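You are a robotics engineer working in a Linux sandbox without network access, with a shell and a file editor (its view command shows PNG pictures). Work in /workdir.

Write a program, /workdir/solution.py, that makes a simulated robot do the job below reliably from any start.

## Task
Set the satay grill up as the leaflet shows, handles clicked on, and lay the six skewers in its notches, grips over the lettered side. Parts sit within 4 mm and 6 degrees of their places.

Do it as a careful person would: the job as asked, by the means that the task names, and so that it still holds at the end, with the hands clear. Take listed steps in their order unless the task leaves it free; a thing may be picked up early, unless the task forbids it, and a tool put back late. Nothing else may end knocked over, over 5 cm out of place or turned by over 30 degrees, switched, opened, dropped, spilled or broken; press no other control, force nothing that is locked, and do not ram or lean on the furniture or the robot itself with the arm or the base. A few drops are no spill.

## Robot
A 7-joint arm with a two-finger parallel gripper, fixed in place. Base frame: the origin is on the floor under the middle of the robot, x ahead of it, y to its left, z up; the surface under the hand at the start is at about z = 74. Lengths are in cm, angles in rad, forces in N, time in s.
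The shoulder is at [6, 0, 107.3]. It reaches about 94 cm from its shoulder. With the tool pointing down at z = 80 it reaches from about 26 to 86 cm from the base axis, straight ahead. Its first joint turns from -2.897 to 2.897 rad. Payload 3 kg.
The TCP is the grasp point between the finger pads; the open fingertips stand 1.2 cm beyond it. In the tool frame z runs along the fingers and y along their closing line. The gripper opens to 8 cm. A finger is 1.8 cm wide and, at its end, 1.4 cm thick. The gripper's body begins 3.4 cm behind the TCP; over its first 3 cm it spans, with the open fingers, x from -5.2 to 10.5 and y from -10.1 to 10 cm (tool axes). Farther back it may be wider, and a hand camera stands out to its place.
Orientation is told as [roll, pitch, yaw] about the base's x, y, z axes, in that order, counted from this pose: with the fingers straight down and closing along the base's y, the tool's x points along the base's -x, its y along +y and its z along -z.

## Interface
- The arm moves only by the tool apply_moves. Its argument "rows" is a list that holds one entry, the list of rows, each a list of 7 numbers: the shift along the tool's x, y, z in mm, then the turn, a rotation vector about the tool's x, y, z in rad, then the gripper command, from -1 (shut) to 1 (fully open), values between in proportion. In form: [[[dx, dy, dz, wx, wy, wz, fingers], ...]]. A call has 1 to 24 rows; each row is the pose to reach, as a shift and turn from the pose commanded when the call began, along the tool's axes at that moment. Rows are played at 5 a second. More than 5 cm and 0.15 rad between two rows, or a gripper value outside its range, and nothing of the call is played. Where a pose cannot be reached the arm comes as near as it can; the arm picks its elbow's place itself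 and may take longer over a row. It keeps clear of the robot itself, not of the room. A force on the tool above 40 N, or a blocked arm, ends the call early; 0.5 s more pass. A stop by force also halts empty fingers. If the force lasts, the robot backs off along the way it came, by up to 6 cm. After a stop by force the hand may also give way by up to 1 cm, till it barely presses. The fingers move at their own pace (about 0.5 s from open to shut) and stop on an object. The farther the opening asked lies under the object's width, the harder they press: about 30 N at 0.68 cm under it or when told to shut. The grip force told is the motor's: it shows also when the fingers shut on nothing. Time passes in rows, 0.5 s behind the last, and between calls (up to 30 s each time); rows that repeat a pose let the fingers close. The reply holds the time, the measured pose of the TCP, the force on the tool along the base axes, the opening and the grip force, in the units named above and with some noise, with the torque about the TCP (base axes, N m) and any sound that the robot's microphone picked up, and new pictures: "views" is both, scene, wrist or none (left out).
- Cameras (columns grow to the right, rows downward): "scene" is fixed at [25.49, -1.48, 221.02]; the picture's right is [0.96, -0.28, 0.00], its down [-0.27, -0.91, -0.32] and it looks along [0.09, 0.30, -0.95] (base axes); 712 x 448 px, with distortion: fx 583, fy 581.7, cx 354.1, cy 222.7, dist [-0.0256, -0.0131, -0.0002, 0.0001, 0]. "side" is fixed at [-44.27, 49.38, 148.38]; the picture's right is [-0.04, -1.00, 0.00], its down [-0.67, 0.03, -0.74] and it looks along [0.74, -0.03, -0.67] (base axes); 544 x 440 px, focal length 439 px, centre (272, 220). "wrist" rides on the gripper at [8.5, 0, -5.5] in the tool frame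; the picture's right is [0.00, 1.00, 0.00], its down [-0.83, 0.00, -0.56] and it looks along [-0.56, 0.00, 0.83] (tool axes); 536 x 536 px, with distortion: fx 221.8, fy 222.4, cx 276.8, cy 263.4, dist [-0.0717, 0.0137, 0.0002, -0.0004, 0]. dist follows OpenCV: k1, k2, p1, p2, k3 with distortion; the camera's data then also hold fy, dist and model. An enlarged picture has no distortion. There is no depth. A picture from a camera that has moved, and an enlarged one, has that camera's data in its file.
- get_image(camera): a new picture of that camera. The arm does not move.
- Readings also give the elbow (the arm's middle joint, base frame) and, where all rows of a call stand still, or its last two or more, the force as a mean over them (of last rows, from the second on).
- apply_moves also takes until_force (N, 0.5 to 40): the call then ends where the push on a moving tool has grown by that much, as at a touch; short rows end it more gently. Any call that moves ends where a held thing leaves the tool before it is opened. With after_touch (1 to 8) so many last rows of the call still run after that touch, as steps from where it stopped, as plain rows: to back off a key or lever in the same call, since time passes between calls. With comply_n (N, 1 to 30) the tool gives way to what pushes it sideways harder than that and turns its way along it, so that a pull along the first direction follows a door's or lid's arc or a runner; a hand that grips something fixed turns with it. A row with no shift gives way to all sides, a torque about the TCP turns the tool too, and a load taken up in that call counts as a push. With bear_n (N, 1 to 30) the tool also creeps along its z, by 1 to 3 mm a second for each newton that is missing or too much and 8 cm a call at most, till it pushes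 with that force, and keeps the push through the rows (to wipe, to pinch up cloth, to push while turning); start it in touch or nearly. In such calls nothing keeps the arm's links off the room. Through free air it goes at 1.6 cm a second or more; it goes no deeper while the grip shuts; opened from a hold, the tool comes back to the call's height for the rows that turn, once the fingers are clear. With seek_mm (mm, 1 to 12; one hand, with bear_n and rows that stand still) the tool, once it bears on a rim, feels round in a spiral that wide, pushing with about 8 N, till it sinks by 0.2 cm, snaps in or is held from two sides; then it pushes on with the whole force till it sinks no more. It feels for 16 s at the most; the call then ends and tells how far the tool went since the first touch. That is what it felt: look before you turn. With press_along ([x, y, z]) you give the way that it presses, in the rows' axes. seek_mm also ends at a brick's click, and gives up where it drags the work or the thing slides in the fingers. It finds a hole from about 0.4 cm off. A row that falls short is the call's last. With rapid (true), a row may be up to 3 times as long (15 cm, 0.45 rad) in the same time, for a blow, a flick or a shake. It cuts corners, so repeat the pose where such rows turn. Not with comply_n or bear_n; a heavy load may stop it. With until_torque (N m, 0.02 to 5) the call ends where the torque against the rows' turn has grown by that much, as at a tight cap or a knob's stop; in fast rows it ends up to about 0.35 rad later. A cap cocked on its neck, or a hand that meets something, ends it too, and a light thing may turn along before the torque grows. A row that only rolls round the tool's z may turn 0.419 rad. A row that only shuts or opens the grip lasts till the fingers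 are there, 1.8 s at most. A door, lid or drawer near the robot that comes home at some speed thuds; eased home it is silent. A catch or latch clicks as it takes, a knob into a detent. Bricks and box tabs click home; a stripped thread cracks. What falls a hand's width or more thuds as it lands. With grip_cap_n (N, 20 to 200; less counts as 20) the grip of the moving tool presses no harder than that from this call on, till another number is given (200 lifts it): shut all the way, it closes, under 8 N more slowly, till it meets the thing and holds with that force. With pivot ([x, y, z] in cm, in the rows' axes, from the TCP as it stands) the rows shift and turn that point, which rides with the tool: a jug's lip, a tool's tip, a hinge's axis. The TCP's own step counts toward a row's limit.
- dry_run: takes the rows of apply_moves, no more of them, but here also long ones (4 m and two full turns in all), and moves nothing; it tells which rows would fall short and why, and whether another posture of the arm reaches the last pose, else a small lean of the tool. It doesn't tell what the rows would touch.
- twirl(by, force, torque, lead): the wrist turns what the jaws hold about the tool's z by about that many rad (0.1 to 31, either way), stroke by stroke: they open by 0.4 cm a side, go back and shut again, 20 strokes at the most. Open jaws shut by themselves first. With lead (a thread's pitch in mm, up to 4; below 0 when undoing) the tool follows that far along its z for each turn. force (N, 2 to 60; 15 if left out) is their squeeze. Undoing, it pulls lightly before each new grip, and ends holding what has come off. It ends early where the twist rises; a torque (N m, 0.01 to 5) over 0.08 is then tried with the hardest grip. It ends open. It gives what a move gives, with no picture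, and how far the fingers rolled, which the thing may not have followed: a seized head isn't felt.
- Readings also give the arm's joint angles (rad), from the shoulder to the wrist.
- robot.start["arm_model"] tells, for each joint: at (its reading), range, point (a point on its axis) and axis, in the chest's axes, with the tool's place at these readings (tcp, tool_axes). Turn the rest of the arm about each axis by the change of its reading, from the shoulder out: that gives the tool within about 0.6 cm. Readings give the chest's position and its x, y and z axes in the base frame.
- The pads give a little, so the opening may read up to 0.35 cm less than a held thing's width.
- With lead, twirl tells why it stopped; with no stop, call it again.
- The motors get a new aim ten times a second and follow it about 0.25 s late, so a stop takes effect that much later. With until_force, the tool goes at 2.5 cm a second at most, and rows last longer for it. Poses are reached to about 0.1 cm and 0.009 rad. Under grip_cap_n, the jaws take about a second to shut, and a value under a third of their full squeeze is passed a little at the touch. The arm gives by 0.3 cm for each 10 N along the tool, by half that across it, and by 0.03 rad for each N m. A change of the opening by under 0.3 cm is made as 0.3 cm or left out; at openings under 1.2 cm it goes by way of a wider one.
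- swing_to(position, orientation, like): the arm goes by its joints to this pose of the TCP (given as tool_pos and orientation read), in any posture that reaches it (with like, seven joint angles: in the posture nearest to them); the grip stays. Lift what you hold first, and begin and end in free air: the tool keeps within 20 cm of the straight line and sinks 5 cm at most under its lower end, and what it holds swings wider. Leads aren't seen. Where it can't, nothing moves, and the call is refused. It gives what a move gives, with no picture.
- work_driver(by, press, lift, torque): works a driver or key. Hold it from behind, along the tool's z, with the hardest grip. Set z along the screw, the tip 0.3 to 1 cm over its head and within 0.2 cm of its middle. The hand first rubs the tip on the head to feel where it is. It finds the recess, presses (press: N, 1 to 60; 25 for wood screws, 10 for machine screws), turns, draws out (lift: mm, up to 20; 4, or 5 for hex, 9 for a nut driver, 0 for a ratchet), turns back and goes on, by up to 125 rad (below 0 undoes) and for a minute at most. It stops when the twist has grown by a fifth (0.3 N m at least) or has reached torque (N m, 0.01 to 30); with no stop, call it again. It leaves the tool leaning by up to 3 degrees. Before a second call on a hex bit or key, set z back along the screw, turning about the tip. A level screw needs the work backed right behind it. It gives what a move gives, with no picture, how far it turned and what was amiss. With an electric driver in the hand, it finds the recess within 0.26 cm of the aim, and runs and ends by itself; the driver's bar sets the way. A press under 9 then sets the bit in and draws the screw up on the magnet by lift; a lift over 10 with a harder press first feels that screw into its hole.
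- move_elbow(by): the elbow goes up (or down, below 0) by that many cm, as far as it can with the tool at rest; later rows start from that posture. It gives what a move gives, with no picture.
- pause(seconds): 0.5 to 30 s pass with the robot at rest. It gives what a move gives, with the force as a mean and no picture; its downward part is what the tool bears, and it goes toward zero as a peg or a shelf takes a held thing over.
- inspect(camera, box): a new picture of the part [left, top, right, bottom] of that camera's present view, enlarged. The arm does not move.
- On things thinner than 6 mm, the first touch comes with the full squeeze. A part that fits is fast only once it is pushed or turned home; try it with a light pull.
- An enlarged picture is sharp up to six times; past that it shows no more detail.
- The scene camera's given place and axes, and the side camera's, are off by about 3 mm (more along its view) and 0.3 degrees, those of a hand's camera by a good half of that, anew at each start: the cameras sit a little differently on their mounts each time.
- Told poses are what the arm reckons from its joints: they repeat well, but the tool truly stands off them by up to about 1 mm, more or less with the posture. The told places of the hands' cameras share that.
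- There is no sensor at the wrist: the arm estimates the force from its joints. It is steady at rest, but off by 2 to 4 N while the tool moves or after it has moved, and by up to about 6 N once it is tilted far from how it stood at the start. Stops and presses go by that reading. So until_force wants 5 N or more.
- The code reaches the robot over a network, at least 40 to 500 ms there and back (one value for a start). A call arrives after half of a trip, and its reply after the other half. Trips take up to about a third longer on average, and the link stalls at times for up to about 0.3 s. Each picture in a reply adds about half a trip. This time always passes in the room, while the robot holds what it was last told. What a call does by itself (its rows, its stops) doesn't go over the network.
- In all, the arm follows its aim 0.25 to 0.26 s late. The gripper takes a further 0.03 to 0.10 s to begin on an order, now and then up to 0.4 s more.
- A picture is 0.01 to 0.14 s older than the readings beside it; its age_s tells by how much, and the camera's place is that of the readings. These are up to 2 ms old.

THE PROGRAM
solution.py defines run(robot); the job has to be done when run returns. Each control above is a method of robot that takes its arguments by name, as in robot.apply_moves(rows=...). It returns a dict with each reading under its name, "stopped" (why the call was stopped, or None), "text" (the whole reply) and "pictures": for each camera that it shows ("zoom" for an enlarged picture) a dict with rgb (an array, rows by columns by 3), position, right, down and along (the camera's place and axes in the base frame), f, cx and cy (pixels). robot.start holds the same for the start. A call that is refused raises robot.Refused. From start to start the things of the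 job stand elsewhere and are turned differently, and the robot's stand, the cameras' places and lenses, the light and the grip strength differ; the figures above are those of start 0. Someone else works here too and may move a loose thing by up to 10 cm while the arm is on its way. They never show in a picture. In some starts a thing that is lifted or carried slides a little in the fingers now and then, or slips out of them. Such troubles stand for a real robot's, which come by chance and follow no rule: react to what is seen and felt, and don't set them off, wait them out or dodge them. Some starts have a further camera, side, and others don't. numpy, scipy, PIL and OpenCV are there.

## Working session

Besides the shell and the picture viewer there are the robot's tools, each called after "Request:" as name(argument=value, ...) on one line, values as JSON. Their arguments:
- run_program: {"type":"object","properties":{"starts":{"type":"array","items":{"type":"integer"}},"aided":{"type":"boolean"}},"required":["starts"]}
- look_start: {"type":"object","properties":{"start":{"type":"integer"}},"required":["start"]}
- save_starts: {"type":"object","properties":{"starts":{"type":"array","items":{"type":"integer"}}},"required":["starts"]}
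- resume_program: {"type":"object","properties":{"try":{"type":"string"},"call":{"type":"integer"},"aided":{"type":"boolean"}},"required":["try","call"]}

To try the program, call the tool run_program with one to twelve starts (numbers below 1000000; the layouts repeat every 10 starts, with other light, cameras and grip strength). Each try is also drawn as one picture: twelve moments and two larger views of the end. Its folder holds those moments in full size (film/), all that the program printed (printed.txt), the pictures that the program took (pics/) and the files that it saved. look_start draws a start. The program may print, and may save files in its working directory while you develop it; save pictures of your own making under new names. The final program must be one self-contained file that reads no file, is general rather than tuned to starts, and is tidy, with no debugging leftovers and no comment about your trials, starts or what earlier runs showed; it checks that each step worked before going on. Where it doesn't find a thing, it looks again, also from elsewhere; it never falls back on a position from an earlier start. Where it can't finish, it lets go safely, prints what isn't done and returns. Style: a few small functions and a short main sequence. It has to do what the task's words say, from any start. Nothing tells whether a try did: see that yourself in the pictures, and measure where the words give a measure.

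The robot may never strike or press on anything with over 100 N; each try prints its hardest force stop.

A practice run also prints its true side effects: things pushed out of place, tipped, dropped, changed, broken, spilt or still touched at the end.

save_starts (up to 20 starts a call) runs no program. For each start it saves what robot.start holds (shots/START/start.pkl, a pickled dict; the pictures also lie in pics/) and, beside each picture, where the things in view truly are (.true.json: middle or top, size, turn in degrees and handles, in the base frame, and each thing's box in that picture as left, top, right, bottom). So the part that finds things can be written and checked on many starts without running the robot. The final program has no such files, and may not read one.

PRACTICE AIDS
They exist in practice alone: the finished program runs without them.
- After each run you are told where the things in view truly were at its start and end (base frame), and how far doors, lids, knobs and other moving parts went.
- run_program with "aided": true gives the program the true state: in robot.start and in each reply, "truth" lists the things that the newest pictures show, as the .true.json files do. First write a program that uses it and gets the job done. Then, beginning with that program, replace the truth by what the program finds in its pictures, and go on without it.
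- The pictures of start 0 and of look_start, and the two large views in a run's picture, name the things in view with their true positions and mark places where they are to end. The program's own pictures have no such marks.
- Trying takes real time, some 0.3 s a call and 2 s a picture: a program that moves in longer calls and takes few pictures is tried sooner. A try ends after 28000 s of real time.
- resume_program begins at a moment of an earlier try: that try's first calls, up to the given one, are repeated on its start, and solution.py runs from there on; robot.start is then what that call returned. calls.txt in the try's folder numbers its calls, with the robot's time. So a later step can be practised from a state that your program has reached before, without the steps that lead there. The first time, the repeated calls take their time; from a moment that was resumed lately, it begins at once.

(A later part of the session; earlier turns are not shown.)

```bash
cd /workdir; cat src/d_arm.py src/e_bench.py
```

```text
# ---------------------------------------------------------------- the arm

DOWN = np.diag([-1.0, 1.0, -1.0, 1.0])
FINGERTIP = 1.2
TWIST_MIDDLE, TWIST_RANGE = 0.78, 2.65
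WRIST_BALL = 7.5 * unit(np.array(list(itertools.product(np.linspace(-1, 1, 7), np.linspace(-1, 1, 7), [-0.6]))))


def tool_at(x, y, z, yaw=0.0, pitch=0.0, roll=0.0):
    """A tool pose; at zero angles it points down, with the camera on its -x side."""
    return pose(x, y, z, yaw, pitch, roll) @ DOWN


def tips_at(x, y, z, yaw=0.0, pitch=0.0):
    """The tool pose that has the lowest edge of the fingertips at a point."""
    T = tool_at(0, 0, 0, yaw, pitch)
    return shifted(T, *([x, y, z] - apply(T, [0.9 * np.sign(-pitch), 0, FINGERTIP])))


class Arm:
    def __init__(self, robot):
        self.robot, self.reply = robot, robot.start
        self.shoulder = np.array(robot.start['chest position']) + robot.start['arm_model']['point'][1]
        self.cameras = {name: Camera() for name in robot.start['pictures']}
        self.asked_opening = self.opening

    @property
    def tool(self):
        return tool_at(*self.reply['tool_pos'], *self.reply['orientation'][::-1])

    @property
    def opening(self):
        return self.reply['opening']

    def wrist(self, T):
        inwards = unit(apply(inv(T), self.shoulder)[:2])
        return apply(T, [*(8.8 * inwards), -20.7])

    def reaches(self, T):
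        """Whether the wrist stays well inside its range of distance and twist."""
        x, y, _ = apply(inv(T), self.shoulder)
        stretch = self.wrist(T) - self.shoulder
        return norm(stretch[:2]) > 21.5 and norm(stretch) < 71 and abs(wrap(np.arctan2(y, x) - TWIST_MIDDLE)) < TWIST_RANGE

    def polar(self, T):
        """A pose as bearing and radius from the shoulder, height, twist and lean."""
        x, y, _ = T[:3, 3] - self.shoulder
        bearing = np.arctan2(y, x)
        turn = Rotation.from_matrix((pose(yaw=-bearing) @ T @ DOWN)[:3, :3])
        twist = TWIST_MIDDLE + wrap(2 * np.arctan2(*turn.as_quat()[2:]) - TWIST_MIDDLE)
        lean = (turn * Rotation.from_euler('z', -twist)).as_rotvec()
        return np.array([bearing, np.hypot(x, y), T[2, 3], twist, *lean[:2]])

    def from_polar(self, bearing, radius, z, twist=0.0, *lean):
        lean = lean or (0.0, 0.0)
        return pose(*self.shoulder[:2], z, bearing) @ step_pose([radius, 0, 0, *lean, 0]) @ tool_at(0, 0, 0, twist)

    def arc(self, A, B):
        """Poses from A to B, going round the shoulder."""
        start, change = self.polar(A), self.polar(B) - self.polar(A)
        turn = np.hypot(change[0] + change[3], norm(change[4:]))
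        count = int(max(np.hypot(change[0] * (start[1] + max(change[1], 0)), norm(change[1:3])) / 3, turn / 0.11)) + 1
        return [self.from_polar(*(start + change * i / count)) for i in range(count + 1)]

    @staticmethod
    def line(A, B, pace):
        """Poses from A to B, at most `pace` cm apart."""
        step = step_between(A, B)
        count = int(np.ceil(max(norm(step[:3]) / pace, norm(step[3:]) / min(0.12, 0.08 * pace), 1)))
        return [A @ step_pose(step * (i + 1) / count) for i in range(count)]

    def command(self, control, **arguments):
        try:
            self.reply = control(**arguments)
        except self.robot.Refused as refusal:
            raise Trouble(f'a move was refused ({refusal})') from None

    def follow(self, path, **options):
        """Play a list of poses; returns whether it ran to its end."""
        fingers = float(np.clip(self.asked_opening / 4 - 1, -1, 1))
        for first in range(0, len(path), 24):
            tool = self.tool
            rows = [[*(step_between(tool, T) * [10, 10, 10, 1, 1, 1]).tolist(), fingers] for T in path[first:first + 24]]
            self.command(self.robot.apply_moves, rows=[rows], **options)
            note_reply(self.reply, path[first:first + 24][-1])  #DEV
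            if self.reply['stopped'] or norm(step_between(self.tool, path[first:first + 24][-1])[:3]) > 1.5:
                return False
        return True

    def move(self, T, pace=2.5, **options):
        return self.follow(self.line(self.tool, T, pace), **options)

    def settle(self, T):
        """Go to a pose close by, and trim away what the arm falls short of it."""
        for _ in range(3):
            error = step_between(self.tool, T)
            if norm(error[:3]) < 0.06 and norm(error[3:]) < 0.006:
                break
            self.move(T, 1.0)

    def rise(self, height, pace=2.0, **options):
        return self.move(shifted(self.tool, z=height), pace, **options)

    def set_opening(self, opening, **options):
        self.asked_opening = opening
        self.follow([self.tool] * 2, **options)

    def grips(self, width):
        """Whether the fingers press on something of that width."""
        return self.reply['finger_force'] > 2.5 and -min(0.45, width / 2) < self.opening - width < 0.3

    def heard(self, sound):
        return sound in str(self.reply.get('heard'))

    def look(self, name='wrist'):
        reply = self.robot.get_image(camera=name)
        note_picture(self, name); dev_truth(reply)  #DEV
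        return View(reply['pictures'][name], self.cameras[name], [(hand_shape(round(self.opening, 1)), self.tool)])


# ---------------------------------------------------------------- what stands where

# How far a pose may be off, along and about the thing's own axes.
FIRM = [0.1, 0.1, 0.03, 0.005, 0.005, 0.01]
SLID = [0.5, 0.1, 0.6, 0.02, 0.1, 0.015]
FLAT = [1, 1, 0.03, 0.005, 0.005, 0.1]
PROPPED = [1, 1, 0.15, 0.005, 0.02, 0.1]
ASKEW = [1, 1, 1, 0.2, 0.15, 0.1]


@dataclass(eq=False)
class Thing:
    """A thing at a place, which is counted from its holder if it stands in one; `home` is where it was first seen."""
    kind: Kind
    place: np.ndarray = None
    holder: 'Thing' = None
    seat: Seat = None
    home: np.ndarray = None

    @property
    def pose(self):
        return self.holder.pose @ self.place if self.holder else self.place

    def put(self, T, holder=None, seat=None):
        self.place, self.holder, self.seat = inv(holder.pose) @ T if holder else T, holder, seat

    @property
    def grip_point(self):
        """The middle of the top of the piece that it is held by."""
        return apply(self.pose, [self.kind.hold.along[0], 0, self.kind.hold.top])


class Ground:
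    """The height of the table and of the things on it, cell by cell."""
    CELL, CELLS = 0.2, 800

    def __init__(self, centre, things):
        self.origin = centre[:2] - self.CELL * self.CELLS / 2
        self.tops = {0: np.full((self.CELLS,) * 2, centre[2], np.float32)}
        for thing in things:
            for solid, planes in zip(thing.kind.shape.solids, thing.kind.shape.planes):
                self.stamp(apply(thing.pose, solid.corners), planes @ inv(thing.pose))

    def cells(self, points):
        return np.clip(np.round((points[..., :2] - self.origin) / self.CELL).astype(int), 0, self.CELLS - 1)

    def stamp(self, corners, planes):
        low, high = self.cells(corners.min(axis=0) - 0.5), self.cells(corners.max(axis=0) + 0.5)
        x, y = (self.origin[i] + self.CELL * np.arange(low[i], high[i]) for i in (0, 1))
        top, bottom = np.inf, -np.inf
        for nx, ny, nz, offset in planes:
            z = (0.08 * np.hypot(nx, ny) - offset - nx * x[:, None] - ny * y) / (nz or 1e-9)
            top, bottom = (np.minimum(top, z), bottom) if nz >= 0 else (top, np.maximum(bottom, z))
        patch = self.tops[0][low[0]:high[0], low[1]:high[1]]
        patch[:] = np.where((top >= bottom) & (top > patch), top, patch)

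    def height(self, points, berth=0):
        """The greatest height within `berth` of each point."""
        if berth not in self.tops:
            disc = cv2.getStructuringElement(cv2.MORPH_ELLIPSE, (2 * round(berth / self.CELL) + 1,) * 2)
            self.tops[berth] = cv2.dilate(self.tops[0], disc)
        return self.tops[berth][tuple(np.moveaxis(self.cells(points), -1, 0))]

    def overlap(self, points, berth):
        """How far the points would have to rise to be clear."""
        return (self.height(points, berth) - points[:, 2]).max()


class Bench:
    """The arm, and what it knows about the things before it."""

    def __init__(self, robot):
        self.arm = Arm(robot)
        self.box, self.things, self.table = Thing(FIREBOX), [], []
        self.missing = [Thing(kind) for kind in (LEAFLET, BOARD, STAND, GRATE, HANDLE, LOG, SHRIMP, VEGETABLE)
                        for _ in range(kind.count)]
        self.held = self.grip = self.taken_from = None
        self.centre = np.array([*self.arm.tool[:2, 3], TABLE])

    def loose(self, kind):
        return [thing for thing in self.things if thing.kind is kind and not thing.seat]

    def empty(self, seats):
        return [seat for seat in seats if all(thing.seat is not seat for thing in self.things)]

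    def forget(self, thing):
        """Mark a thing as one that has to be looked for."""
        thing.put(thing.pose)
        self.things.remove(thing)
        self.missing.append(thing)

    def enter(self, thing, T):
        """Mark a missing thing as found; the stand brings its rails, and takes back one that has dropped into it."""
        thing.put(T)
        self.missing.remove(thing)
        self.things.append(thing)
        if thing.home is None:
            thing.home = T
            self.things += [Thing(RAIL, slot, thing, home=T @ slot) for slot in STAND_SLOTS if thing.kind is STAND]
        for stand in self.loose(STAND) if thing.kind is RAIL else ():
            if any(norm(apply(inv(stand.pose @ slot), T[:3, 3])[1:]) < 0.4 for slot in STAND_SLOTS):
                thing.put(T, stand)

    def over_box(self, thing):
        return (np.abs(apply(inv(self.box.pose), thing.pose[:3, 3])[:2]) < [PEG_X + 1, WIDTH]).all()

    def overhang(self, point):
        """How far a point lies outside the stretch of table that things have been seen to stand on."""
        return (ConvexHull(self.table).equations @ [*point, 1]).max()

    def ground(self, *without):
        return Ground(self.centre, [thing for thing in self.things if thing not in (self.held, *without)])

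    def neighbours(self, thing):
        """Shapes and poses of what may hide a thing's edges."""
        rails = [(RAIL.shape, thing.pose @ slot) for slot in STAND_SLOTS if thing.kind is STAND and thing not in self.things]
        return rails + [(other.kind.shape, other.pose) for other in self.things if other is not thing
                        and other.kind not in (LEAFLET, BOARD) and distance(other.pose, thing.pose) < 35]

    def is_free(self, T, opening, ground, berth=0.2):
        """Whether the arm reaches a pose, with the fingers, the hand and the wrist clear."""
        if not self.arm.reaches(T):
            return False
        skin = hand_shape(round(opening, 1)).skin
        fingers, body = apply(T, skin[skin[:, 2] > -3.3]), apply(T, skin[(skin[:, 2] <= -3.3) & (skin[:, 2] > -11)])
        return ground.overlap(fingers, berth) < 0.2 and ground.overlap(np.vstack([body, self.arm.wrist(T) + WRIST_BALL]), 0.8) < -0.3

    def travel(self, T, opening=8):
        """Go to a pose: straight up, round the shoulder no higher than is needed, and straight down.

        Empty fingers take the given opening once they are up.
        """
        arm, ground = self.arm, self.ground()
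        opening = arm.asked_opening if self.held else opening
        load = hand_shape(round(max(arm.opening, opening), 1)).skin
        if self.held:
            load = np.vstack([load, apply(inv(self.grip), self.held.kind.shape.skin)])
        path = arm.arc(arm.tool, T)
        clouds = [np.vstack([apply(P, load), arm.wrist(P) + WRIST_BALL]) for P in path]
        z = [P[2, 3] + max(0, 1.5 + ground.overlap(cloud, 2.0), self.centre[2] + 5 - cloud[:, 2].min()) for P, cloud in zip(path, clouds)]
        z = ndimage.maximum_filter1d(z, 3)
        z = np.minimum(np.maximum.accumulate(z), np.maximum.accumulate(z[::-1])[::-1])
        path = [shifted(P, z=height - P[2, 3]) for P, height in zip(path, z)]
        legs = [[P for A, B in zip(path, path[1:]) for P in arm.line(A, B, 3.5)]]
        legs = [arm.line(arm.tool, path[0], 2.0)] + legs + [arm.line(path[-1], T, 2.0)]
        for leg in legs:
            if norm(step_between(arm.tool, leg[-1])) > 0.3 and not arm.follow(leg):
                raise Trouble(f'the arm was stopped on its way ({arm.reply["stopped"]})')
            arm.asked_opening = opening

    def straighten(self):
        """Bring the elbow back on top if it has wandered off sideways."""
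        arm = self.arm
        if abs(arm.reply['joint angles'][2]) > 1.2:
            bearing = arm.polar(self.box.pose)[0]
            self.travel(arm.from_polar(bearing, 45, self.centre[2] + 34))
            note('STRAIGHTEN', arm.reply['joint angles']); DEV['calls'] += 1  #DEV
            arm.command(arm.robot.swing_to, position=arm.reply['tool_pos'], orientation=arm.reply['orientation'],
                        like=[bearing, 0, 0, 2.3, 0, 1.1, 0])

    def look_from(self, T):
        self.travel(T)
        return self.arm.look()

    # ------------------------------------------------------------ finding the firebox

    def find_box(self):
        """Spot the firebox, from other places if need be, and measure it; returns the views taken."""
        arm = self.arm
        bearing, _, z = arm.polar(arm.tool)[:3]
        for turn in (0, -0.7, 0.7, -1.3, 1.3, 0.1):
            if turn:
                self.travel(arm.from_polar(np.clip(bearing + turn, -1.8, 1.8), 45, max(z, TABLE + 34)))
            spots = [spot for name in ('scene', 'wrist') for spot in Chart(arm.look(name), self.centre, 70).spot(FIREBOX, 0.75)]
            if spots:
                self.box.put(max(spots, key=lambda spot: spot[0])[1])
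                self.things, self.centre = [self.box], self.box.pose[:3, 3].copy()
                if views := self.measure_box():
                    return views
        raise Trouble('the firebox was not found')

    def measure_box(self):
        """Fit the firebox and the hand camera's mount together; returns the views taken, or None if that fails."""
        arm, box = self.arm, self.box
        bearing = arm.polar(box.pose)[0]
        views = [self.look_from(tool_at(*self.centre + [0, 0, height], bearing + twist) @ pose(9))
                 for twist, height in ((-1.5, 26), (0, 20), (1.5, 26), (3.1, 21))]
        spots = Chart(views[0], self.centre, 30).spot(FIREBOX)[:1]
        found = max((fit(FIREBOX.shape, T, views, [2, 2, 0.1, 1e-4, 1e-4, 0.1], 1.6) for T in [box.pose, *(T for _, T in spots)]),
                    key=lambda found: found.support)
        note('rough box', found, FIREBOX)  #DEV
        box.put(max((found.pose, found.pose @ pose(yaw=PI)), key=lambda T: lettering(T, views)))
        if not (found.good(0.25) and (rim := self.feel_rim())):
            return None
        found = fit(FIREBOX.shape, pose(*box.pose[:2, 3], rim - RIM, heading(box.pose)), views,
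                    [1, 1, 0.01, 1e-4, 1e-4, 0.1], 0.8, mount_slack=[0.2] * 3 + [0.004] * 3)
        note('box', found, FIREBOX, six(arm.cameras['wrist'].mount))  #DEV
        box.put(found.pose)
        self.centre = box.pose[:3, 3].copy()
        return views

    def feel_rim(self):
        """The height of the rim, by a light touch; None if it is not felt."""
        arm = self.arm
        rim = max((apply(self.box.pose, [0, side * (WIDTH - WALL / 2), RIM]) for side in SIDES), key=lambda point: norm(point[:2]))
        self.travel(tips_at(*rim + [0, 0, 1.0], heading(arm.tool @ DOWN)), 0)
        arm.rise(-2.0, 0.1, until_force=6)
        return arm.tool[2, 3] - FINGERTIP if arm.reply['stopped'] else None

    def view_box(self, twist=0.0):
        """Look down into the firebox and bring its place up to date, hunting for it if it has been moved."""
        arm, box = self.arm, self.box
        yaw = min((heading(box.pose) + side * PI / 2 for side in SIDES), key=lambda yaw: abs(wrap(yaw - arm.polar(box.pose)[0])))
        view = self.look_from(tool_at(*box.pose[:3, 3] + [0, 0, RIM + 13], yaw + twist))
        if self.held:
            self.held.put(arm.tool @ inv(self.grip))
        if not self.refit_box(view):
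            found = best_fit(fit(FIREBOX.shape, T, [view], [2, 2, 0.01, 1e-4, 1e-4, 0.1], 2.0) for T in scatter(box.pose, 7, 0.3))
            note('HUNTED box', found, FIREBOX)  #DEV
            if not found.good(0.3):
                raise Trouble('the firebox is not where it was')
            box.put(found.pose)
        return view

    def refit_box(self, view):
        """Trim the firebox's place; returns False if the view shows that it is not there."""
        found = fit(FIREBOX.shape, self.box.pose, [view], [0.2, 0.2, 0.03, 1e-4, 1e-4, 0.005], 0.5, self.neighbours(self.box))
        note('refit box', found, FIREBOX)  #DEV
        if found.good(0.4):
            self.box.put(found.pose)
        return found.support >= 0.5 or found.points < 60

    def refit_load(self):
        """See how the held part sits in the fingers, and where the firebox is."""
        thing = self.held
        if not self.arm.grips(thing.kind.hold.width):
            raise Trouble(f'the {thing.kind.name} has slipped')
        view = self.arm.look()
        thing.put(self.arm.tool @ inv(self.grip))
        found = fit_sparingly(thing.kind.shape, thing.pose, [view], [(FIRM, 0.3), (SLID, 1.2)], self.neighbours(thing))
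        note('load', found, thing.kind, 'moved', inv(thing.pose) @ found.pose)  #DEV
        if found.good(0.4):
            thing.put(found.pose)
            self.grip = inv(found.pose) @ self.arm.tool
        return self.refit_box(view)

    # ------------------------------------------------------------ finding the loose things

    def search(self, views=()):
        """Look for the missing things: round the place of one that was lost, then over the whole table."""
        arm = self.arm
        for lost in [thing for thing in self.missing if thing.place is not None][:1]:
            close = [self.look_from(T) for T in self.viewpoints(lost.pose)]
            self.take_stock(close)
            if lost in self.missing and close:
                self.rummage(lost, close)
        for turns, radius, height in (((-0.55, 0.55), 52, 36), ((-1.0, 0, 1.0), 46, 30)):
            if not any(thing.kind.hold for thing in self.missing):
                break
            views, bearings = list(views), arm.polar(self.box.pose)[0] + np.array(turns)
            for bearing in min(bearings, bearings[::-1], key=lambda order: abs(order[0] - arm.polar(arm.tool)[0])):
                views += [self.look_from(arm.from_polar(bearing, radius, self.centre[2] + height)), arm.look('scene')]
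            self.take_stock(views)

    def viewpoints(self, T):
        """Three poses from which the hand's camera looks at a place from different sides."""
        bearing, radius = self.arm.polar(T)[:2]
        ground = self.ground()
        poses = [self.arm.from_polar(bearing, np.clip(radius, 32, 60), self.centre[2] + 22, twist) @ pose(4)
                 for twist in np.linspace(-1.3, 2.5, 9)]
        poses = [T for T in poses if self.is_free(T, 8, ground)]
        return poses[::max((len(poses) - 1) // 2, 1)]

    def take_stock(self, views):
        """Place the missing things that these views show."""
        charts = [Chart(view, self.centre, min(65, 1.3 * (view.eye[2] - self.centre[2]) + distance(view.frame, self.box.pose)))
                  for view in views]
        close = [view for view in views if view.camera is self.arm.cameras['wrist']]
        for kind in dict.fromkeys(thing.kind for thing in self.missing):
            spots = sorted((spot for chart in charts for spot in self.sightings(kind, chart)), key=lambda spot: -spot[0])
            finds = [(score, self.refit(Thing(kind, self.at_rest(kind, T)), close, 1.6))
                     for score, T in apart(spots)[:kind.count + 5] if not self.taken(kind, T)]
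            note('finds', kind, [(round(score, 2), round(found.support, 2), found.points) for score, found in finds])  #DEV
            for score, found in sorted(finds, key=lambda find: -find[0] - find[1].support):
                wanted = [thing for thing in self.missing if thing.kind is kind]
                if wanted and found.good(max(0.4, 1.15 - score)) and not self.taken(kind, found.pose):
                    self.enter(wanted[0], found.pose)
                    note('seen', found, kind)  #DEV
        self.table += [corner[:2] for thing in self.things for corner in apply(thing.pose, thing.kind.shape.solids[0].corners)]

    def rummage(self, thing, views):
        """Hunt for a lost thing round its last place; a rail may stand or lie."""
        kinds = (RAIL, FALLEN_RAIL) if thing.kind in (RAIL, FALLEN_RAIL) else (thing.kind,)
        finds = [(kind, best_fit(self.hunt(kind, level(thing.pose), views, self.neighbours(thing)))) for kind in kinds]
        kind, found = max(finds, key=lambda find: find[1].support)
        for k, f in finds: note('RUMMAGED', f, k)  #DEV
        if found.good(0.65, 100):
            thing.kind = kind
            resting = self.refit(thing, views, 1.0, self.at_rest(kind, found.pose))
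            note('resting', resting, kind)  #DEV
            self.enter(thing, resting.pose if resting.support > found.support - 0.1 else found.pose)

    def hunt(self, kind, around, views, others):
        """Fits on top of whatever lies round a place; then the best of them again, shifted lengthwise or turned about."""
        ground, shape, tried = self.ground(), kind.shape, []

        def fit_at(T):
            found = fit(shape, shifted(T, z=ground.overlap(apply(T, shape.skin), 0)), views, ASKEW, 2.0, others)
            sunk = apply(found.pose, shape.skin)[:, 2].min() < self.centre[2] - 0.4
            tried.append(replace(found, support=0.0) if sunk or self.taken(kind, found.pose) else found)
            return tried[-1]

        yield from map(fit_at, scatter(around, 5, 0.6))
        for found in sorted(tried, key=Fit.merit)[-5:]:
            yield from (fit_at(level(found.pose) @ pose(x, yaw=yaw)) for x in np.arange(-9, 10, 1.5) for yaw in (0, PI))

    def taken(self, kind, T, but=None):
        """Whether a thing of that kind is known to lie there already."""
        offsets = [inv(thing.pose) @ T for thing in self.things if thing.kind is kind and thing is not but]
        return any(abs(D[0, 3]) < kind.shape.corners[:, 0].max() and abs(D[1, 3]) < 2.2
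                   and abs(np.sin(PI * heading(D) / kind.period)) < 0.3 for D in offsets)

    def sightings(self, kind, chart):
        """Spots that are neither behind the firebox or leaflet nor under the robot."""
        screens = [(thing.kind.shape, thing.pose) for thing in self.things
                   if thing.kind in (FIREBOX, LEAFLET) and thing.kind is not kind]
        return [(score, T) for score, T in (chart.spot(kind) if kind.patches else ())
                if self.arm.polar(T)[1] > 20 and chart.view.clear_to(T[:3, 3] + [0, 0, 2.5], screens)]

    def at_rest(self, kind, T):
        """A thing at a spot; a skewer's food and its grip each lie on the table or on the board."""
        T = pose(*T[:2, 3], self.centre[2] + kind.rest, heading(T))
        for board in self.loose(BOARD) if kind.rest else ():
            ends = apply(inv(board.pose) @ T, [[-1.5, 0, 0], [kind.hold.along[0], 0, 0]])
            food, grip = BOARD_SIZE[2] * (np.abs(ends[:, :2]) < BOARD_SIZE[:2]).all(axis=1)
            T = shifted(T, z=food) @ pose(pitch=max(grip - food - 0.2, 0) / -kind.hold.along[0])
        return T

    def refit(self, thing, views, reach, guess=None):
        """Fit a thing near its place or a guess; with several views a part may also turn out to lie askew."""
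        trials = [(PROPPED if thing.kind.rest else FLAT, reach)] + [(ASKEW, 2.0)] * bool(len(views) > 1 and thing.kind.hold)
        return fit_sparingly(thing.kind.shape, thing.pose if guess is None else guess, views, trials, self.neighbours(thing))

    def likely_places(self, thing, view):
        """Where a thing may be now: at its place, else further along its slot or at a spot nearby that looks like it."""
        yield thing.pose
        if thing.holder:
            yield from (thing.pose @ pose(side * x) for x in (1.5, 3, 4.5, 6, 7.5) for side in SIDES)
        for _, T in self.sightings(thing.kind, Chart(view, [*thing.pose[:2, 3], self.centre[2]], 26))[:3]:
            if distance(T, thing.pose) < 14 and not self.taken(thing.kind, T, thing):
                turn = thing.kind.period * round(wrap(heading(thing.pose) - heading(T)) / thing.kind.period)
                yield self.at_rest(thing.kind, T @ pose(yaw=turn))

    def locate(self, thing, view):
        """Find a thing in a close view; if it is not at its place or near it, it is missed from now on."""
        if thing.holder:
            self.locate(thing.holder, view)
        found = best_fit((self.refit(thing, [view], 1.0, T) for T in self.likely_places(thing, view)), 40)
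        note('locate', found, thing.kind)  #DEV
        if not found.good(0.5):
            self.forget(thing)
            raise Trouble(f'the {thing.kind.name} is not where it was')
        thing.put(found.pose, thing.holder)


def scatter(T, spread, turn, count=250):
    """Poses strewn ever wider round one."""
    throws = np.random.default_rng(0).normal(size=(count, 3)) * [spread, spread, turn] * np.linspace(0, 1, count)[:, None] ** 0.5
    return [T @ pose(x, y, 0, yaw) for x, y, yaw in throws]


def best_fit(fits, enough=300):
    """The first convincing one of many fits, else the best."""
    tried = []
    for found in fits:
        if found.good(0.84, enough / 2):
            return found
        tried.append(found)
    return max(tried, key=lambda found: found.merit(enough))


def apart(spots):
    """The spots, less those that lie on an earlier one."""
    return [(score, T) for i, (score, T) in enumerate(spots) if all(distance(T, U) > 2 for _, U in spots[:i])]


def lettering(box, views):
    """How much print there is on the firebox's -y wall."""
    view = min(views, key=lambda view: apply(inv(box), view.eye)[1])
    x, z = np.meshgrid(np.arange(-10, 10, 0.1), np.arange(3.2, 8.8, 0.2))
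    light = view.colours(apply(box, np.stack([x, np.full_like(x, -WIDTH), z], -1)))[..., 0]
    return np.std(light - ndimage.uniform_filter1d(light, 30, axis=1))
```

```bash
cd /workdir; cat src/f_plans.py
```

```text
# ---------------------------------------------------------------- planning

@dataclass
class Plan:
    """Where the tool meets a thing, in the thing's frame; then it is to be slid by `shift` or put at `goal`."""
    thing: Thing
    grip: np.ndarray
    opening: float
    goal: np.ndarray = None
    shift: np.ndarray = None

    @property
    def tool(self):
        return self.thing.pose @ self.grip


def grips(kind):
    """The tool's poses for pinching a part, in the part's frame, the best first."""
    hold = kind.hold
    return [tool_at(x, 0, hold.tips + FINGERTIP * np.cos(pitch) + 0.9 * abs(np.sin(pitch)), yaw, pitch)
            for pitch in hold.pitches for x in hold.along for yaw in hold.yaws]


def presses(kind):
    """The tool's poses for pressing on top of a part, in the part's frame, the best first."""
    spots = [*((x, kind.hold.top) for x in kind.hold.along), *kind.hold.ledges]
    return [tips_at(x, 0, z, yaw, pitch * DEG)
            for pitch in (0, 15, -15, 25, 35, 45) for x, z in spots for yaw in np.arange(24) * PI / 12]


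def ways_in(bench, holder, seats):
    """The pairs of grip and goal (in the holder's frame) with which the hand can fill one of the seats."""
    ways = []
    for seat in seats:
        kind, opening = seat.kind, seat.kind.hold.width + seat.kind.hold.release
        ground = bench.ground(*(thing for thing in bench.things if thing.kind is kind))
        goals = [seat.place @ pose(yaw=yaw) for yaw in np.arange(0, 2 * PI, kind.period)]
        ways += [(grip, goal) for grip in grips(kind) for goal in goals
                 if bench.is_free(shifted(holder.pose @ goal @ grip, z=seat.drop), opening, ground, 0)]
    if not ways:
        raise Trouble('the place for the next part is out of reach')
    return ways


def plan_grasp(bench, thing, ways, ground, shift=(0, 0), rooms=(1.6, 0.8, 0.35)):
    """The best grasp of a thing, as it would lie after a shift; None if there is none."""
    for room in rooms:
        for grip, goal in ways:
            if bench.is_free(shifted(thing.pose @ grip, *shift), thing.kind.hold.width + room, ground, 0.2 * (room > 0.5)):
                return Plan(thing, grip, thing.kind.hold.width + room, goal)
    return None


def slides(bench, parts, ways, ground, obstacles):
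    """Free shifts along the table after which the parts can be grasped with room to spare, the shortest first."""
    skin = np.vstack([apply(thing.pose, thing.kind.shape.skin) for thing in {*parts, parts[0].holder or parts[0]}])
    middle = skin.mean(axis=0)[:2]
    skin = skin[obstacles.height(skin, 0.2) < skin[:, 2] + 1]
    step, overhang = max(obstacles.overlap(skin, 0.2) + 0.1, 0.4), max(bench.overhang(middle) + 0.5, -2)
    found = []
    for bearing in np.arange(36) * PI / 18:
        graspable = 0
        for length in range(1, 35):
            shift = length * np.array([np.cos(bearing), np.sin(bearing)])
            if obstacles.overlap(skin + [*shift, 0], 0.2) > step or bench.overhang(middle + shift) > overhang:
                break
            graspable = graspable + 1 if all(plan_grasp(bench, part, ways, ground, shift, [1.6]) for part in parts) else 0
            if graspable == 3:
                found.append(shift)
                break
    return sorted(found, key=norm)


def plan_slide(bench, thing, shifts, ground):
    """The first of the shifts that the hand can follow: the stand is held by an end block, the rest pressed on top."""
    opening = STAND.hold.width + 1.6 if thing.kind is STAND else 0.0
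    holds = [grip for grip in (grips(STAND) if opening else presses(thing.kind)) if bench.is_free(thing.pose @ grip, opening, ground)]
    for shift, grip in itertools.product(shifts, holds):
        shares = np.linspace(1, 0, int(norm(shift)) + 2)
        if all(bench.is_free(shifted(thing.pose @ grip, *share * shift), opening, ground) for share in shares):
            return Plan(thing, grip, opening, shift=shift)
    return None


def plan_fetch(bench, kind, ways):
    """A grasp of a part in one of these ways; failing that, a slide that brings one within grasp."""
    parts = sorted(bench.loose(kind), key=lambda part: bench.arm.polar(pose(*part.grip_point))[1])
    parts = [part for part in parts if bench.over_box(part)] or parts
    for part in parts:
        if plan := plan_grasp(bench, part, ways, bench.ground(part)):
            return plan
    pushable = [thing for thing in bench.things if thing.kind.hold and thing.kind is not STAND and not thing.holder]
    for pushed in ([], pushable):
        for part in parts:
            mover = part.holder or part
            cargo = [other for other in parts if (other.holder or other) is mover]
            ground = bench.ground(mover, *cargo)
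            if plan := plan_slide(bench, mover, slides(bench, cargo, ways, ground, bench.ground(mover, *cargo, *pushed)), ground):
                return plan
    raise Trouble(f'no {kind.name} can be reached' if parts else f'no {kind.name} was found')
```

```bash
cd /workdir; cat src/g_job.py
```

```text
# ---------------------------------------------------------------- handling

def approach(bench, plan):
    """Bring the hand just over the planned spot; returns whether the thing is still where the plan took it to be."""
    arm, thing, planned = bench.arm, plan.thing, plan.tool
    bench.travel(shifted(planned, z=9), max(plan.opening, 4.0))
    for height in (3.5, 1.0):
        bench.locate(thing, arm.look())
        if distance(plan.tool, planned) > 1 or not bench.is_free(shifted(plan.tool, z=0.2), plan.opening - 0.2, bench.ground(thing), 0):
            return False
        arm.asked_opening = plan.opening if height < 2 else arm.asked_opening
        arm.move(shifted(plan.tool, z=max(height, thing.kind.hold.top - thing.kind.hold.tips + 0.6)))
    return True


def lower(arm, T, pace=0.4):
    """Go down to a pose until something is felt; returns how far short of it the tool stopped."""
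    arm.move(T, pace, until_force=8)
    return arm.tool[2, 3] - T[2, 3]


def pinch(bench, plan):
    arm, hold = bench.arm, plan.thing.kind.hold
    arm.settle(shifted(plan.tool, z=arm.tool[2, 3] - plan.tool[2, 3]))
    short = lower(arm, plan.tool)
    if short > 0.4:
        raise Trouble(f'the fingers met something beside the {plan.thing.kind.name}')
    arm.set_opening(hold.shut, grip_cap_n=hold.force)
    note('pinch', plan.thing.kind, short, arm.opening, arm.reply['finger_force'])  #DEV
    if not arm.grips(hold.width):
        arm.set_opening(plan.opening)
        raise Trouble(f'the {plan.thing.kind.name} was not caught')


def slide(bench, plan):
    """Draw a thing along the table."""
    arm = bench.arm
    if plan.opening:
        pinch(bench, plan)
    elif lower(arm, shifted(plan.tool, z=-0.8), 0.2) < 0.1:
        raise Trouble(f'the {plan.thing.kind.name} was not felt')
    else:
        arm.rise(-0.15)
    start = arm.tool
    arm.move(shifted(start, *plan.shift), 0.5, until_force=15)
    plan.thing.put(shifted(plan.thing.pose, *(arm.tool - start)[:2, 3]))
    if plan.opening:
        arm.set_opening(plan.opening)
    arm.rise(4)


def pick(bench, plan):
    thing = plan.thing
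    pinch(bench, plan)
    bench.held, bench.grip = thing, shifted(plan.grip, z=bench.arm.tool[2, 3] - plan.tool[2, 3])
    bench.taken_from = thing.pose, thing.holder
    thing.put(thing.pose)


def let_go(bench, T, holder=None, seat=None):
    """Open the fingers on the held part, which then lies at T, and draw them out."""
    arm, hold = bench.arm, bench.held.kind.hold
    bench.held.put(T, holder, seat)
    bench.held = None
    arm.set_opening(hold.width + hold.release)
    arm.rise(hold.top - hold.tips + 1, 1.0)


def set_down(bench, T, holder=None):
    bench.travel(shifted(T @ bench.grip, z=3))
    bench.arm.settle(shifted(T @ bench.grip, z=3))
    lower(bench.arm, T @ bench.grip)
    let_go(bench, T, holder)


def free_hand(bench):
    """Put a part that is still held back where it was taken from; one that has slipped is missed from now on."""
    arm, thing = bench.arm, bench.held
    if thing and arm.grips(thing.kind.hold.width):
        set_down(bench, *bench.taken_from)
    elif thing:
        thing.put(arm.tool @ inv(bench.grip))
        bench.forget(thing)
        bench.held = None
        arm.rise(5, 1.0)


def is_near(A, B, play):
    error = step_between(B, A)
    note('sits', error[:3], error[3:] / DEG)  #DEV
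    return norm(error[:2]) < play and abs(error[2]) < 0.7 and norm(error[3:]) < 4 * DEG


def lay(bench, seat, goal):
    """Lower the held part into its seat, and let go once it is seen to be there."""
    arm, thing = bench.arm, bench.held

    def at(offset):
        return bench.box.pose @ goal @ offset @ bench.grip

    entry = max(RIM + 0.8 - goal[2, 3], 1.5)
    bench.travel(at(pose(z=entry + 1.5)))
    if not bench.refit_load():
        bench.view_box()
        bench.travel(at(pose(z=entry + 1.5)))
    for nudge in ((0, 0), (0, 0.12), (0, -0.12)):
        arm.move(at(pose(z=entry)))
        bench.refit_load()
        for offset in seat.way or [pose(z=entry)]:
            arm.settle(at(pose(*nudge) @ offset))
        short = lower(arm, at(pose(*nudge, seat.drop)))
        bench.refit_load()
        note('lowered', short)  #DEV
        if short < 0.7 and is_near(thing.pose, bench.box.pose @ goal @ pose(z=seat.drop), 0.35):
            return let_go(bench, bench.box.pose @ goal, bench.box, seat)
        arm.rise(entry - seat.drop - short, 1.0)
    raise Trouble(f'the {thing.kind.name} does not go into its place')


def click_on(bench, handle):
    """Press a handle down its pegs with shut fingers, feeling round for them if it sits on top."""
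    arm = bench.arm
    home = tool_at(*handle.grip_point + [0, 0, FINGERTIP], heading(arm.tool @ DOWN))
    arm.set_opening(0)
    for force, spiral in ((32, 6), (38, 10)):
        arm.move(shifted(home, z=1.8), 1.0)
        arm.move(shifted(home, z=-1.2), 0.2, until_force=force)
        if not arm.heard('snap') and arm.reply['stopped']:
            arm.follow([arm.tool] * 3, bear_n=30, seek_mm=spiral)
        clicked = arm.heard('snap')
        note('press', clicked, arm.tool[2, 3] - home[2, 3], arm.reply['force'])  #DEV
        arm.rise(3, 1.0)
        if clicked:
            return
    bench.forget(handle)
    raise Trouble('a handle does not click on')


# ---------------------------------------------------------------- the job

def strays(bench, seats):
    """Look the firebox over; returns the parts that are not in these seats as they should be, with their fits."""
    parts, views = [thing for thing in bench.things if thing.seat in seats], []
    for twist in (0.0, 1.3):
        views.append(bench.view_box(twist))
        fits = {part: bench.refit(part, views, 0.8) for part in parts}
        for part, found in fits.items(): note('review', found, part.kind, 'off', inv(part.pose) @ found.pose)  #DEV
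        parts = [part for part, found in fits.items() if not (found.good(0.4) and is_near(found.pose, part.pose, part.seat.play))]
        if not parts:
            break
    return [(part, fits[part]) for part in parts]


def nudge(bench, part, goal):
    """Shift a part a little where it lies; returns whether that could be done."""
    shift, ground = (goal - part.pose)[:2, 3], bench.ground(part)
    plan = plan_grasp(bench, part, [(grip, None) for grip in grips(part.kind)], ground) or plan_slide(bench, part, [shift], ground)
    note('NUDGE', part.kind, shift, plan and plan.opening)  #DEV
    if plan and approach(bench, plan):
        slide(bench, replace(plan, shift=shift))
        return True
    return False


def review(bench, seats):
    """Nudge the parts that lie a little off their seats; one that is further off counts as loose again."""
    for _ in range(4):
        if not (wrong := strays(bench, seats)):
            return
        part, found = wrong[0]
        goal, seat = part.pose, part.seat
        part.put(found.pose)
        if not found.good(0.4):
            bench.forget(part)
            break
        if not (is_near(found.pose, goal, 1.2) and nudge(bench, part, goal)):
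            break
        part.put(goal, bench.box, seat)
    raise Trouble(f'a {part.kind.name} is not in its place')


def fetch(bench, kind, ways):
    """Take up a part in one of these ways, sliding it within grasp first if need be; returns its goal."""
    bench.straighten()
    for _ in range(6):
        plan = plan_fetch(bench, kind, ways)
        note('PLAN', plan.thing.kind, plan.thing.pose, 'grip', plan.grip @ DOWN, plan.opening, plan.shift)  #DEV
        if approach(bench, plan):
            if plan.shift is None:
                pick(bench, plan)
                return plan.goal
            slide(bench, plan)
    raise Trouble(f'no {kind.name} could be brought within grasp')


def fetch_fallen_rail(bench, stand, grip, goal):
    """Lean a fallen rail on the stand and close the fingers on it as they rise; returns its goal."""
    props = [seat for seat in RAIL_PROPS if bench.overhang(apply(stand.pose @ seat.place, [0, -3, 0])[:2]) < 0]
    prop = fetch(bench, FALLEN_RAIL, ways_in(bench, stand, props))
    arm, rail = bench.arm, bench.held
    bench.travel(shifted(stand.pose @ prop @ bench.grip, z=4))
    bench.refit_load()
    bench.locate(stand, arm.look())
    arm.settle(shifted(stand.pose @ prop @ bench.grip, z=2))
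    lower(arm, stand.pose @ prop @ bench.grip, 0.2)
    arm.set_opening(FALLEN_RAIL.hold.width + FALLEN_RAIL.hold.release)
    lower(arm, shifted(level(stand.pose @ prop), z=-0.75) @ bench.grip)
    arm.set_opening(0)
    note('shut', arm.opening, arm.reply['finger_force'], arm.reply['force'], arm.tool[2, 3] - stand.pose[2, 3] - 1.2)  #DEV
    arm.rise(3, 0.125)
    if not arm.grips(RAIL.hold.width):
        raise Trouble('the fallen rail did not come upright')
    lower(arm, shifted(arm.tool, z=-3), 0.2)
    rail.kind, bench.grip = RAIL, shifted(grip, z=arm.tool[2, 3] - stand.pose[2, 3] - grip[2, 3])
    bench.taken_from = arm.tool @ inv(bench.grip), None
    note('STOOD UP', arm.opening, arm.reply['finger_force'], bench.grip)  #DEV
    return goal


def fill(bench, seats):
    while empty := bench.empty(seats):
        seat, ways = empty[0], ways_in(bench, bench.box, empty[:1])
        if not bench.loose(seat.kind) and bench.loose(FALLEN_RAIL) and bench.loose(STAND):
            goal = fetch_fallen_rail(bench, *bench.loose(STAND), *ways[0])
        else:
            goal = fetch(bench, seat.kind, ways)
        part = bench.held
        lay(bench, seat, goal)
        if part.kind is HANDLE:
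            click_on(bench, part)
        else:
            review(bench, seats)


def return_stand(bench):
    """Slide the rail stand back if it had to be drawn aside."""
    for _ in range(4):
        for stand in bench.loose(STAND):
            if distance(stand.pose, stand.home) < 1.5:
                return
            plan = plan_slide(bench, stand, [(stand.home - stand.pose)[:2, 3]], bench.ground(stand))
            if plan and approach(bench, plan):
                slide(bench, plan)
    raise Trouble('the rail stand is not back in its place')


def insist(bench, step, *arguments):
    """Do a step; after a trouble, free the hand, look for what is missed and begin the step afresh."""
    for tries_left in reversed(range(8)):
        try:
            free_hand(bench)
            bench.search()
            return step(bench, *arguments)
        except Trouble as trouble:
            note('TROUBLE', trouble)  #DEV
            if not tries_left:
                raise
            print(f'Trying again: {trouble}')


def set_up(bench):
    bench.search(bench.find_box())
    for seats in (HANDLE_SEATS, GRATE_SEATS, LOG_SEATS, RAIL_SEATS):
        insist(bench, fill, seats)
    with suppress(Trouble):
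        return_stand(bench)
    insist(bench, fill, SKEWER_SEATS)
    insist(bench, return_stand)


def run(robot):
    bench = Bench(robot)
    dev_start(robot, bench)  #DEV
    try:
        set_up(bench)
    except Trouble as trouble:
        with suppress(Trouble):
            free_hand(bench)
            bench.arm.rise(5)
        print(f'Stopped: {trouble}. Not in place:', ', '.join(seat.kind.name for seat in bench.empty(SEATS)) or 'no part')
    dev_end(robot, bench)  #DEV
```

```bash
cd /workdir; cat tmp/lg.sh tmp/sum.sh tmp/rt.py; ls runs | tail -15; grep -n -E "log|sits" runs/039_89/log.txt | cut -c1-190 | head -80
```

```text
# usage: lg.sh start from-call to-call [grep -v pattern]
d=$(ls -d /workdir/runs/*$1 | tail -1)
awk -v a=${2:-0} -v b=${3:-9999} '{c=substr($1,2)+0; if (c>=a && c<=b) print}' $d/log.txt | grep -v -E "${4:-trial|sits|changed by as much}" | sed -E 's/refit box \[[^]]*\]/box/; s/(load|review) \[[^]]*\]/\1/; s/ firebox$//; s/ q \[.*//; s/ [0-9]+s\]/]/; s/; the commanded pose is now the measured one//' | cut -c1-${W:-170}
# usage: sum.sh run-number : troubles and the end of each start
for d in /workdir/runs/$1_start*; do echo "== ${d##*/}"; grep -E "TROUBLE|END|HUNTED|left the tool|thud|crack" $d/log.txt | sed -E 's/ q \[.*//; s/; the commanded pose is now the measured one//; s/ off \[[^]]*\] F.*//' | grep -v "TROUBLE the arm was stopped on its way (stopped in row [0-9]*: the held" | cut -c1-${W:-200} | head -${N:-12}; grep -A12 Traceback $d/printed.txt | tail -5; done
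import sys,json,glob
d=sorted(glob.glob(f'/workdir/runs/{sys.argv[1]}*'))[-1]
for l in open(d+'/truths.txt'):
    c,T=json.loads(l); print(c,[(t['centre'],t['tilt'],t.get('foot_top_z')) for t in T if sys.argv[2] in t['name'] and t['centre'][2]<float(sys.argv[3])])
036_start48
037_start48
038_start48
039_start80
039_start81
039_start82
039_start83
039_start84
039_start85
039_start86
039_start87
039_start88
039_start89
039_start97
039_start98grep: runs/039_89/log.txt: No such file or directory
```

```bash
cd /workdir; grep -n -E "log|sits" runs/039_start89/log.txt | grep -v trial | cut -c1-200 | awk 'NR<=70'; tail -1 runs/039_start89/log.txt
```

```text
76:[25 37s] finds log [(np.float64(0.97), 0.98, 480), (np.float64(0.92), 0.92, 518), (np.float64(0.91), 0.91, 315), (np.float64(0.89), 0.79, 373), (np.float64(0.79), 0.0, 272), (np.float64(0.76), 0.63
77:[25 37s] seen [16.95 81.04 74.06 41.26 0.07 0.07] s=0.98 n=480 err=[0. 0.2 0.1 0.3] log
78:[25 37s] seen [-11.7 60.9 74.02 129.18 0.07 0.09] s=0.92 n=518 err=[0.1 0.1 0. 1.2] log
79:[25 37s] seen [-2.1 75.15 74.03 131.21 0.14 -0.05] s=0.91 n=315 err=[0.2 0. 0. 0.2] log
80:[25 37s] seen [35.14 79.05 74.03 168.29 -0.03 -0.06] s=0.79 n=373 err=[0.1 -0.1 0. 0.3] log
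121:[42 88s] sits [-0.02 0.02 0.01] [0.21 -0.03 -0.09]
146:[76 139s] sits [0.04 -0.02 -0.04] [-0.04 -0.02 -0.13]
173:[105 177s] sits [0. 0.03 0.03] [-0.01 0.16 0.25]
177:[111 187s] sits [-0. 0.08 0.01] [-0.01 0.01 0.27]
178:[111 187s] PLAN log [-11.7 60.9 74.02 129.18 0.07 0.09] grip [0. 0. 2.4 0. 0. 0.] 5.500 None
180:[114 193s] locate [-11.45 60.93 74.02 128.63 0.06 0.11] s=0.88 n=179 err=[-0.1 -0.1 0. 0.6] log
182:[116 194s] locate [-11.47 60.93 74.03 128.71 0.03 0.1] s=0.86 n=179 err=[0. -0.1 0. 0.7] log
183:[122 202s] pinch log 0.034 3.800 21.600
186:[126 209s] load [46.29 39.44 86.3 -133.32 -0.08 -0.16] s=0.32 n=130 err=[0. -0.1 0.1 -0.3] tilt=5 log moved [-0.01 -0.11 -0.01 -0.05 0.03 0.01]
190:[128 210s] load [46.42 39.49 84.93 -133.42 0.21 0.3] s=0.36 n=131 err=[-0.1 0. 0.1 -0.4] tilt=4 log moved [-0.02 -0.14 -0.01 -0.04 0.04 0.02]
194:[133 216s] load [46.3 39.47 79. -133.15 0.1 -0.17] s=0.42 n=131 err=[0. 0. 0.1 -0.2] tilt=5 log moved [-0.04 -0.11 -0.01 0.06 -0.01 0.]
197:[133 216s] sits [-0.07 -0.19 0.11] [-0.17 0.1 0.19]
200:[139 227s] review [46.25 39.44 78.85 -133.02 0.03 -0.01] s=0.93 n=143 err=[0.1 0. 0. 0.] log off [-0.06 -0.19 0. 0.22 0.03 -0.01]
201:[139 227s] sits [-0.06 -0.19 0.] [-0.01 0.03 0.22]
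202:[139 227s] PLAN log [-2.1 75.15 74.03 131.21 0.14 -0.05] grip [0. 0. 2.4 0. 0. 0.] 5.500 None
204:[142 233s] locate [-1.83 75.08 74.03 130.65 0.13 -0.02] s=0.91 n=179 err=[0. -0.1 0. -0.3] log
206:[144 234s] locate [-1.86 75.08 74.04 130.74 0.09 -0.01] s=0.88 n=179 err=[0. -0.1 0. -0.3] log
207:[148 239s] pinch log -0.045 3.800 20.800
210:[151 245s] load [32.73 52.15 86.37 -133.31 -0.18 0.13] s=0.46 n=121 err=[-0.1 0. 0.1 -0.3] log moved [0. -0.07 0. 0.01 -0.01 0.02]
214:[153 246s] load [32.8 52.19 84.85 -132.87 0.12 -0.16] s=0.43 n=122 err=[0. 0. 0. 0.1] log moved [0. 0. 0.01 -0.07 0.01 0.]
218:[156 250s] load [32.95 52.14 78.94 -133.32 -0.31 0.14] s=0.60 n=111 err=[-0.1 0. 0. -0.3] log moved [0.02 0.02 0.01 0.06 -0.03 0.]
221:[156 250s] sits [-0.09 0.16 0.04] [0.14 -0.31 -0.01]
225:[162 261s] review [46.25 39.45 78.85 -133.16 0.03 -0.01] s=0.95 n=143 err=[0.1 0. 0. -0.2] log off [-0.06 -0.2 0. 0.14 0.03 -0.01]
226:[162 261s] review [32.83 52.05 78.85 -133.34 0.01 -0.03] s=0.92 n=142 err=[0.1 0. 0. -0.3] log off [-0.03 0.05 0. -0.04 0.01 -0.03]
227:[162 261s] sits [-0.06 -0.2 0.] [-0.01 0.03 0.14]
228:[162 261s] sits [-0.03 0.05 0.] [-0.03 0.01 -0.04]
229:[162 261s] PLAN log [16.95 81.04 74.06 41.26 0.07 0.07] grip [-3.3 0. 4.6 0. 0. 0.] 0.000 [-0.52 -2.95]
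231:[165 266s] locate [17.15 80.91 74.06 40.79 0.09 0.08] s=0.89 n=179 err=[0. 0. 0.1 -0.2] log
233:[167 268s] locate [17.18 80.91 74.06 40.84 0.1 0.09] s=0.84 n=179 err=[0.1 0. 0.1 -0.2] log
235:[172 277s] PLAN log [16.65 77.84 74.06 40.84 0.1 0.09] grip [-3.3 0. 2.4 0. 0. 0.] 5.500 None
237:[175 279s] locate [16.61 77.97 74.05 41. 0.12 0.09] s=0.86 n=179 err=[0.1 -0.1 0. 0.] log
241:[177 280s] locate [16.63 77.95 74.03 41.02 0. 0.01] s=0.80 n=179 err=[0.1 -0.1 0. 0.] log
242:[180 284s] pinch log -0.071 3.800 20.700
245:[184 293s] load [42.38 43.14 86.37 -133.59 -0.24 0.01] s=0.63 n=84 err=[0. 0. 0.1 0.4] log moved [0.02 -0.1 0. -0.26 0.05 0.01]
249:[186 294s] load [42.31 43.02 84.77 -133.31 -0.15 0.12] s=0.61 n=83 err=[0. 0. 0.1 0.7] log moved [0.01 -0.04 0. -0.13 0.04 0.]
253:[191 300s] load [42.37 42.98 79.91 -133.25 0.29 -0.17] s=0.69 n=66 err=[0. 0. 0.1 -0.2] tilt=1 log moved [-0.01 0.02 0.01 0.06 -0.02 0.]
256:[191 300s] sits [0.07 0.04 -0.03] [-0.17 0.29 0.01]
261:[197 310s] review [42.48 42.99 78.86 -133.24 0.03 0.01] s=0.80 n=179 err=[0.1 0.1 0.1 0.8] log off [-0.01 0.1 0. -0.04 0.03 0.01]
262:[197 310s] review [46.34 39.35 78.86 -136.1 0.03 -0.02] s=0.95 n=143 err=[0. 0.1 0.1 0.9] log off [-0.01 -0.07 0. -2.9 0.03 -0.02]
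263:[197 310s] review [32.83 52.05 78.86 -133.25 0.01 -0.02] s=0.90 n=142 err=[0.1 0. 0.1 -0.2] log off [-0.01 0.04 0. -0.05 0.01 -0.02]
264:[197 310s] sits [-0.01 0.1 0.] [0.01 0.03 -0.04]
265:[197 310s] sits [-0.01 -0.07 0.] [-0.02 0.03 -2.9]
266:[197 310s] sits [-0.01 0.04 0.] [-0.02 0.01 -0.05]
267:[197 310s] PLAN log [35.14 79.05 74.03 168.29 -0.03 -0.06] grip [3.08 -0.22 4.87 45. 25. 0.] 0.000 [-2.39 -6.58]
270:[201 318s] locate [35.15 78.96 74.03 168.16 -0.03 -0.08] s=0.80 n=158 err=[0.1 0. 0. 0.2] log
274:[203 320s] locate [35.18 78.94 74.03 168.1 0. -0.02] s=0.77 n=158 err=[0. 0. 0. 0.1] log
276:[208 331s] PLAN log [32.76 72.37 74.03 168.1 0. -0.02] grip [3.3 0. 2.4 180. 0. 0.] 5.500 None
280:[211 339s] locate [32.93 72.46 74.03 169.63 0.02 0.] s=0.81 n=179 err=[-0.1 0. 0. -0.4] log
285:[213 341s] locate [32.85 72.45 74.03 169.71 0.02 0.01] s=0.74 n=179 err=[0. 0. 0. -0.3] log
286:[216 345s] pinch log 0.049 3.800 20.500
288:[219 350s] load [36.91 48.34 86.34 -132.57 0.08 0.28] s=0.83 n=88 err=[0. 0.1 0. -0.6] log moved [-0.09 0. 0.01 0.34 -0.09 -0.01]
292:[221 350s] load [36.74 48.36 84.86 -132.93 -0.22 -0.14] s=0.78 n=86 err=[0. 0.1 0.1 0.1] log moved [0.05 -0.01 0. 0.26 -0.01 -0.01]
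296:[226 356s] load [36.77 48.38 80.02 -133.16 0.06 0.2] s=0.51 n=66 err=[0. 0.1 0.1 -0.2] log moved [-0.02 0. 0.01 0.06 0. -0.01]
299:[226 356s] sits [0.01 0.03 0.06] [0.2 0.06 0.21]
305:[231 362s] review [42.48 42.99 78.87 -133.43 0.03 0.02] s=0.82 n=179 err=[0.1 0.1 0.1 0.6] log off [-0.01 0.1 0. -0.16 0.02 0.02]
306:[231 362s] review [46.34 39.34 78.87 -136.16 0.03 -0.02] s=0.93 n=143 err=[0. 0.1 0.1 0.8] log off [0. -0.07 0. -2.89 0.03 -0.02]
307:[231 362s] review [32.85 52.07 78.87 -133.94 0.01 -0.03] s=0.87 n=140 err=[0. 0. 0.1 0.1] log off [-0.03 0.04 0. -0.66 0.01 -0.03]
308:[231 362s] review [36.73 48.37 78.87 -133.08 0.03 0.] s=0.85 n=179 err=[0. 0. 0.1 -0.1] log off [0.01 -0.07 0. 0.2 0.03 0.]
309:[231 362s] sits [-0.01 0.1 0.] [0.02 0.02 -0.16]
310:[231 362s] sits [-0. -0.07 -0.] [-0.02 0.03 -2.89]
311:[231 362s] sits [-0.03 0.04 0.] [-0.03 0.01 -0.66]
312:[231 362s] sits [0.01 -0.07 0.] [-0. 0.03 0.2]
333:[259 390s] sits [0.19 -0.09 0.12] [-0.19 -0.37 -0.06]
337:[264 397s] sits [0.1 0.01 -0.] [-0.04 -0.03 -0.3]
358:[293 424s] sits [-0.01 -0.01 0.01] [-0.46 -0.2 0.09]
[445 630s] END worst 0.16 log-9 [0.1 0. 0.] a-4 t0
```

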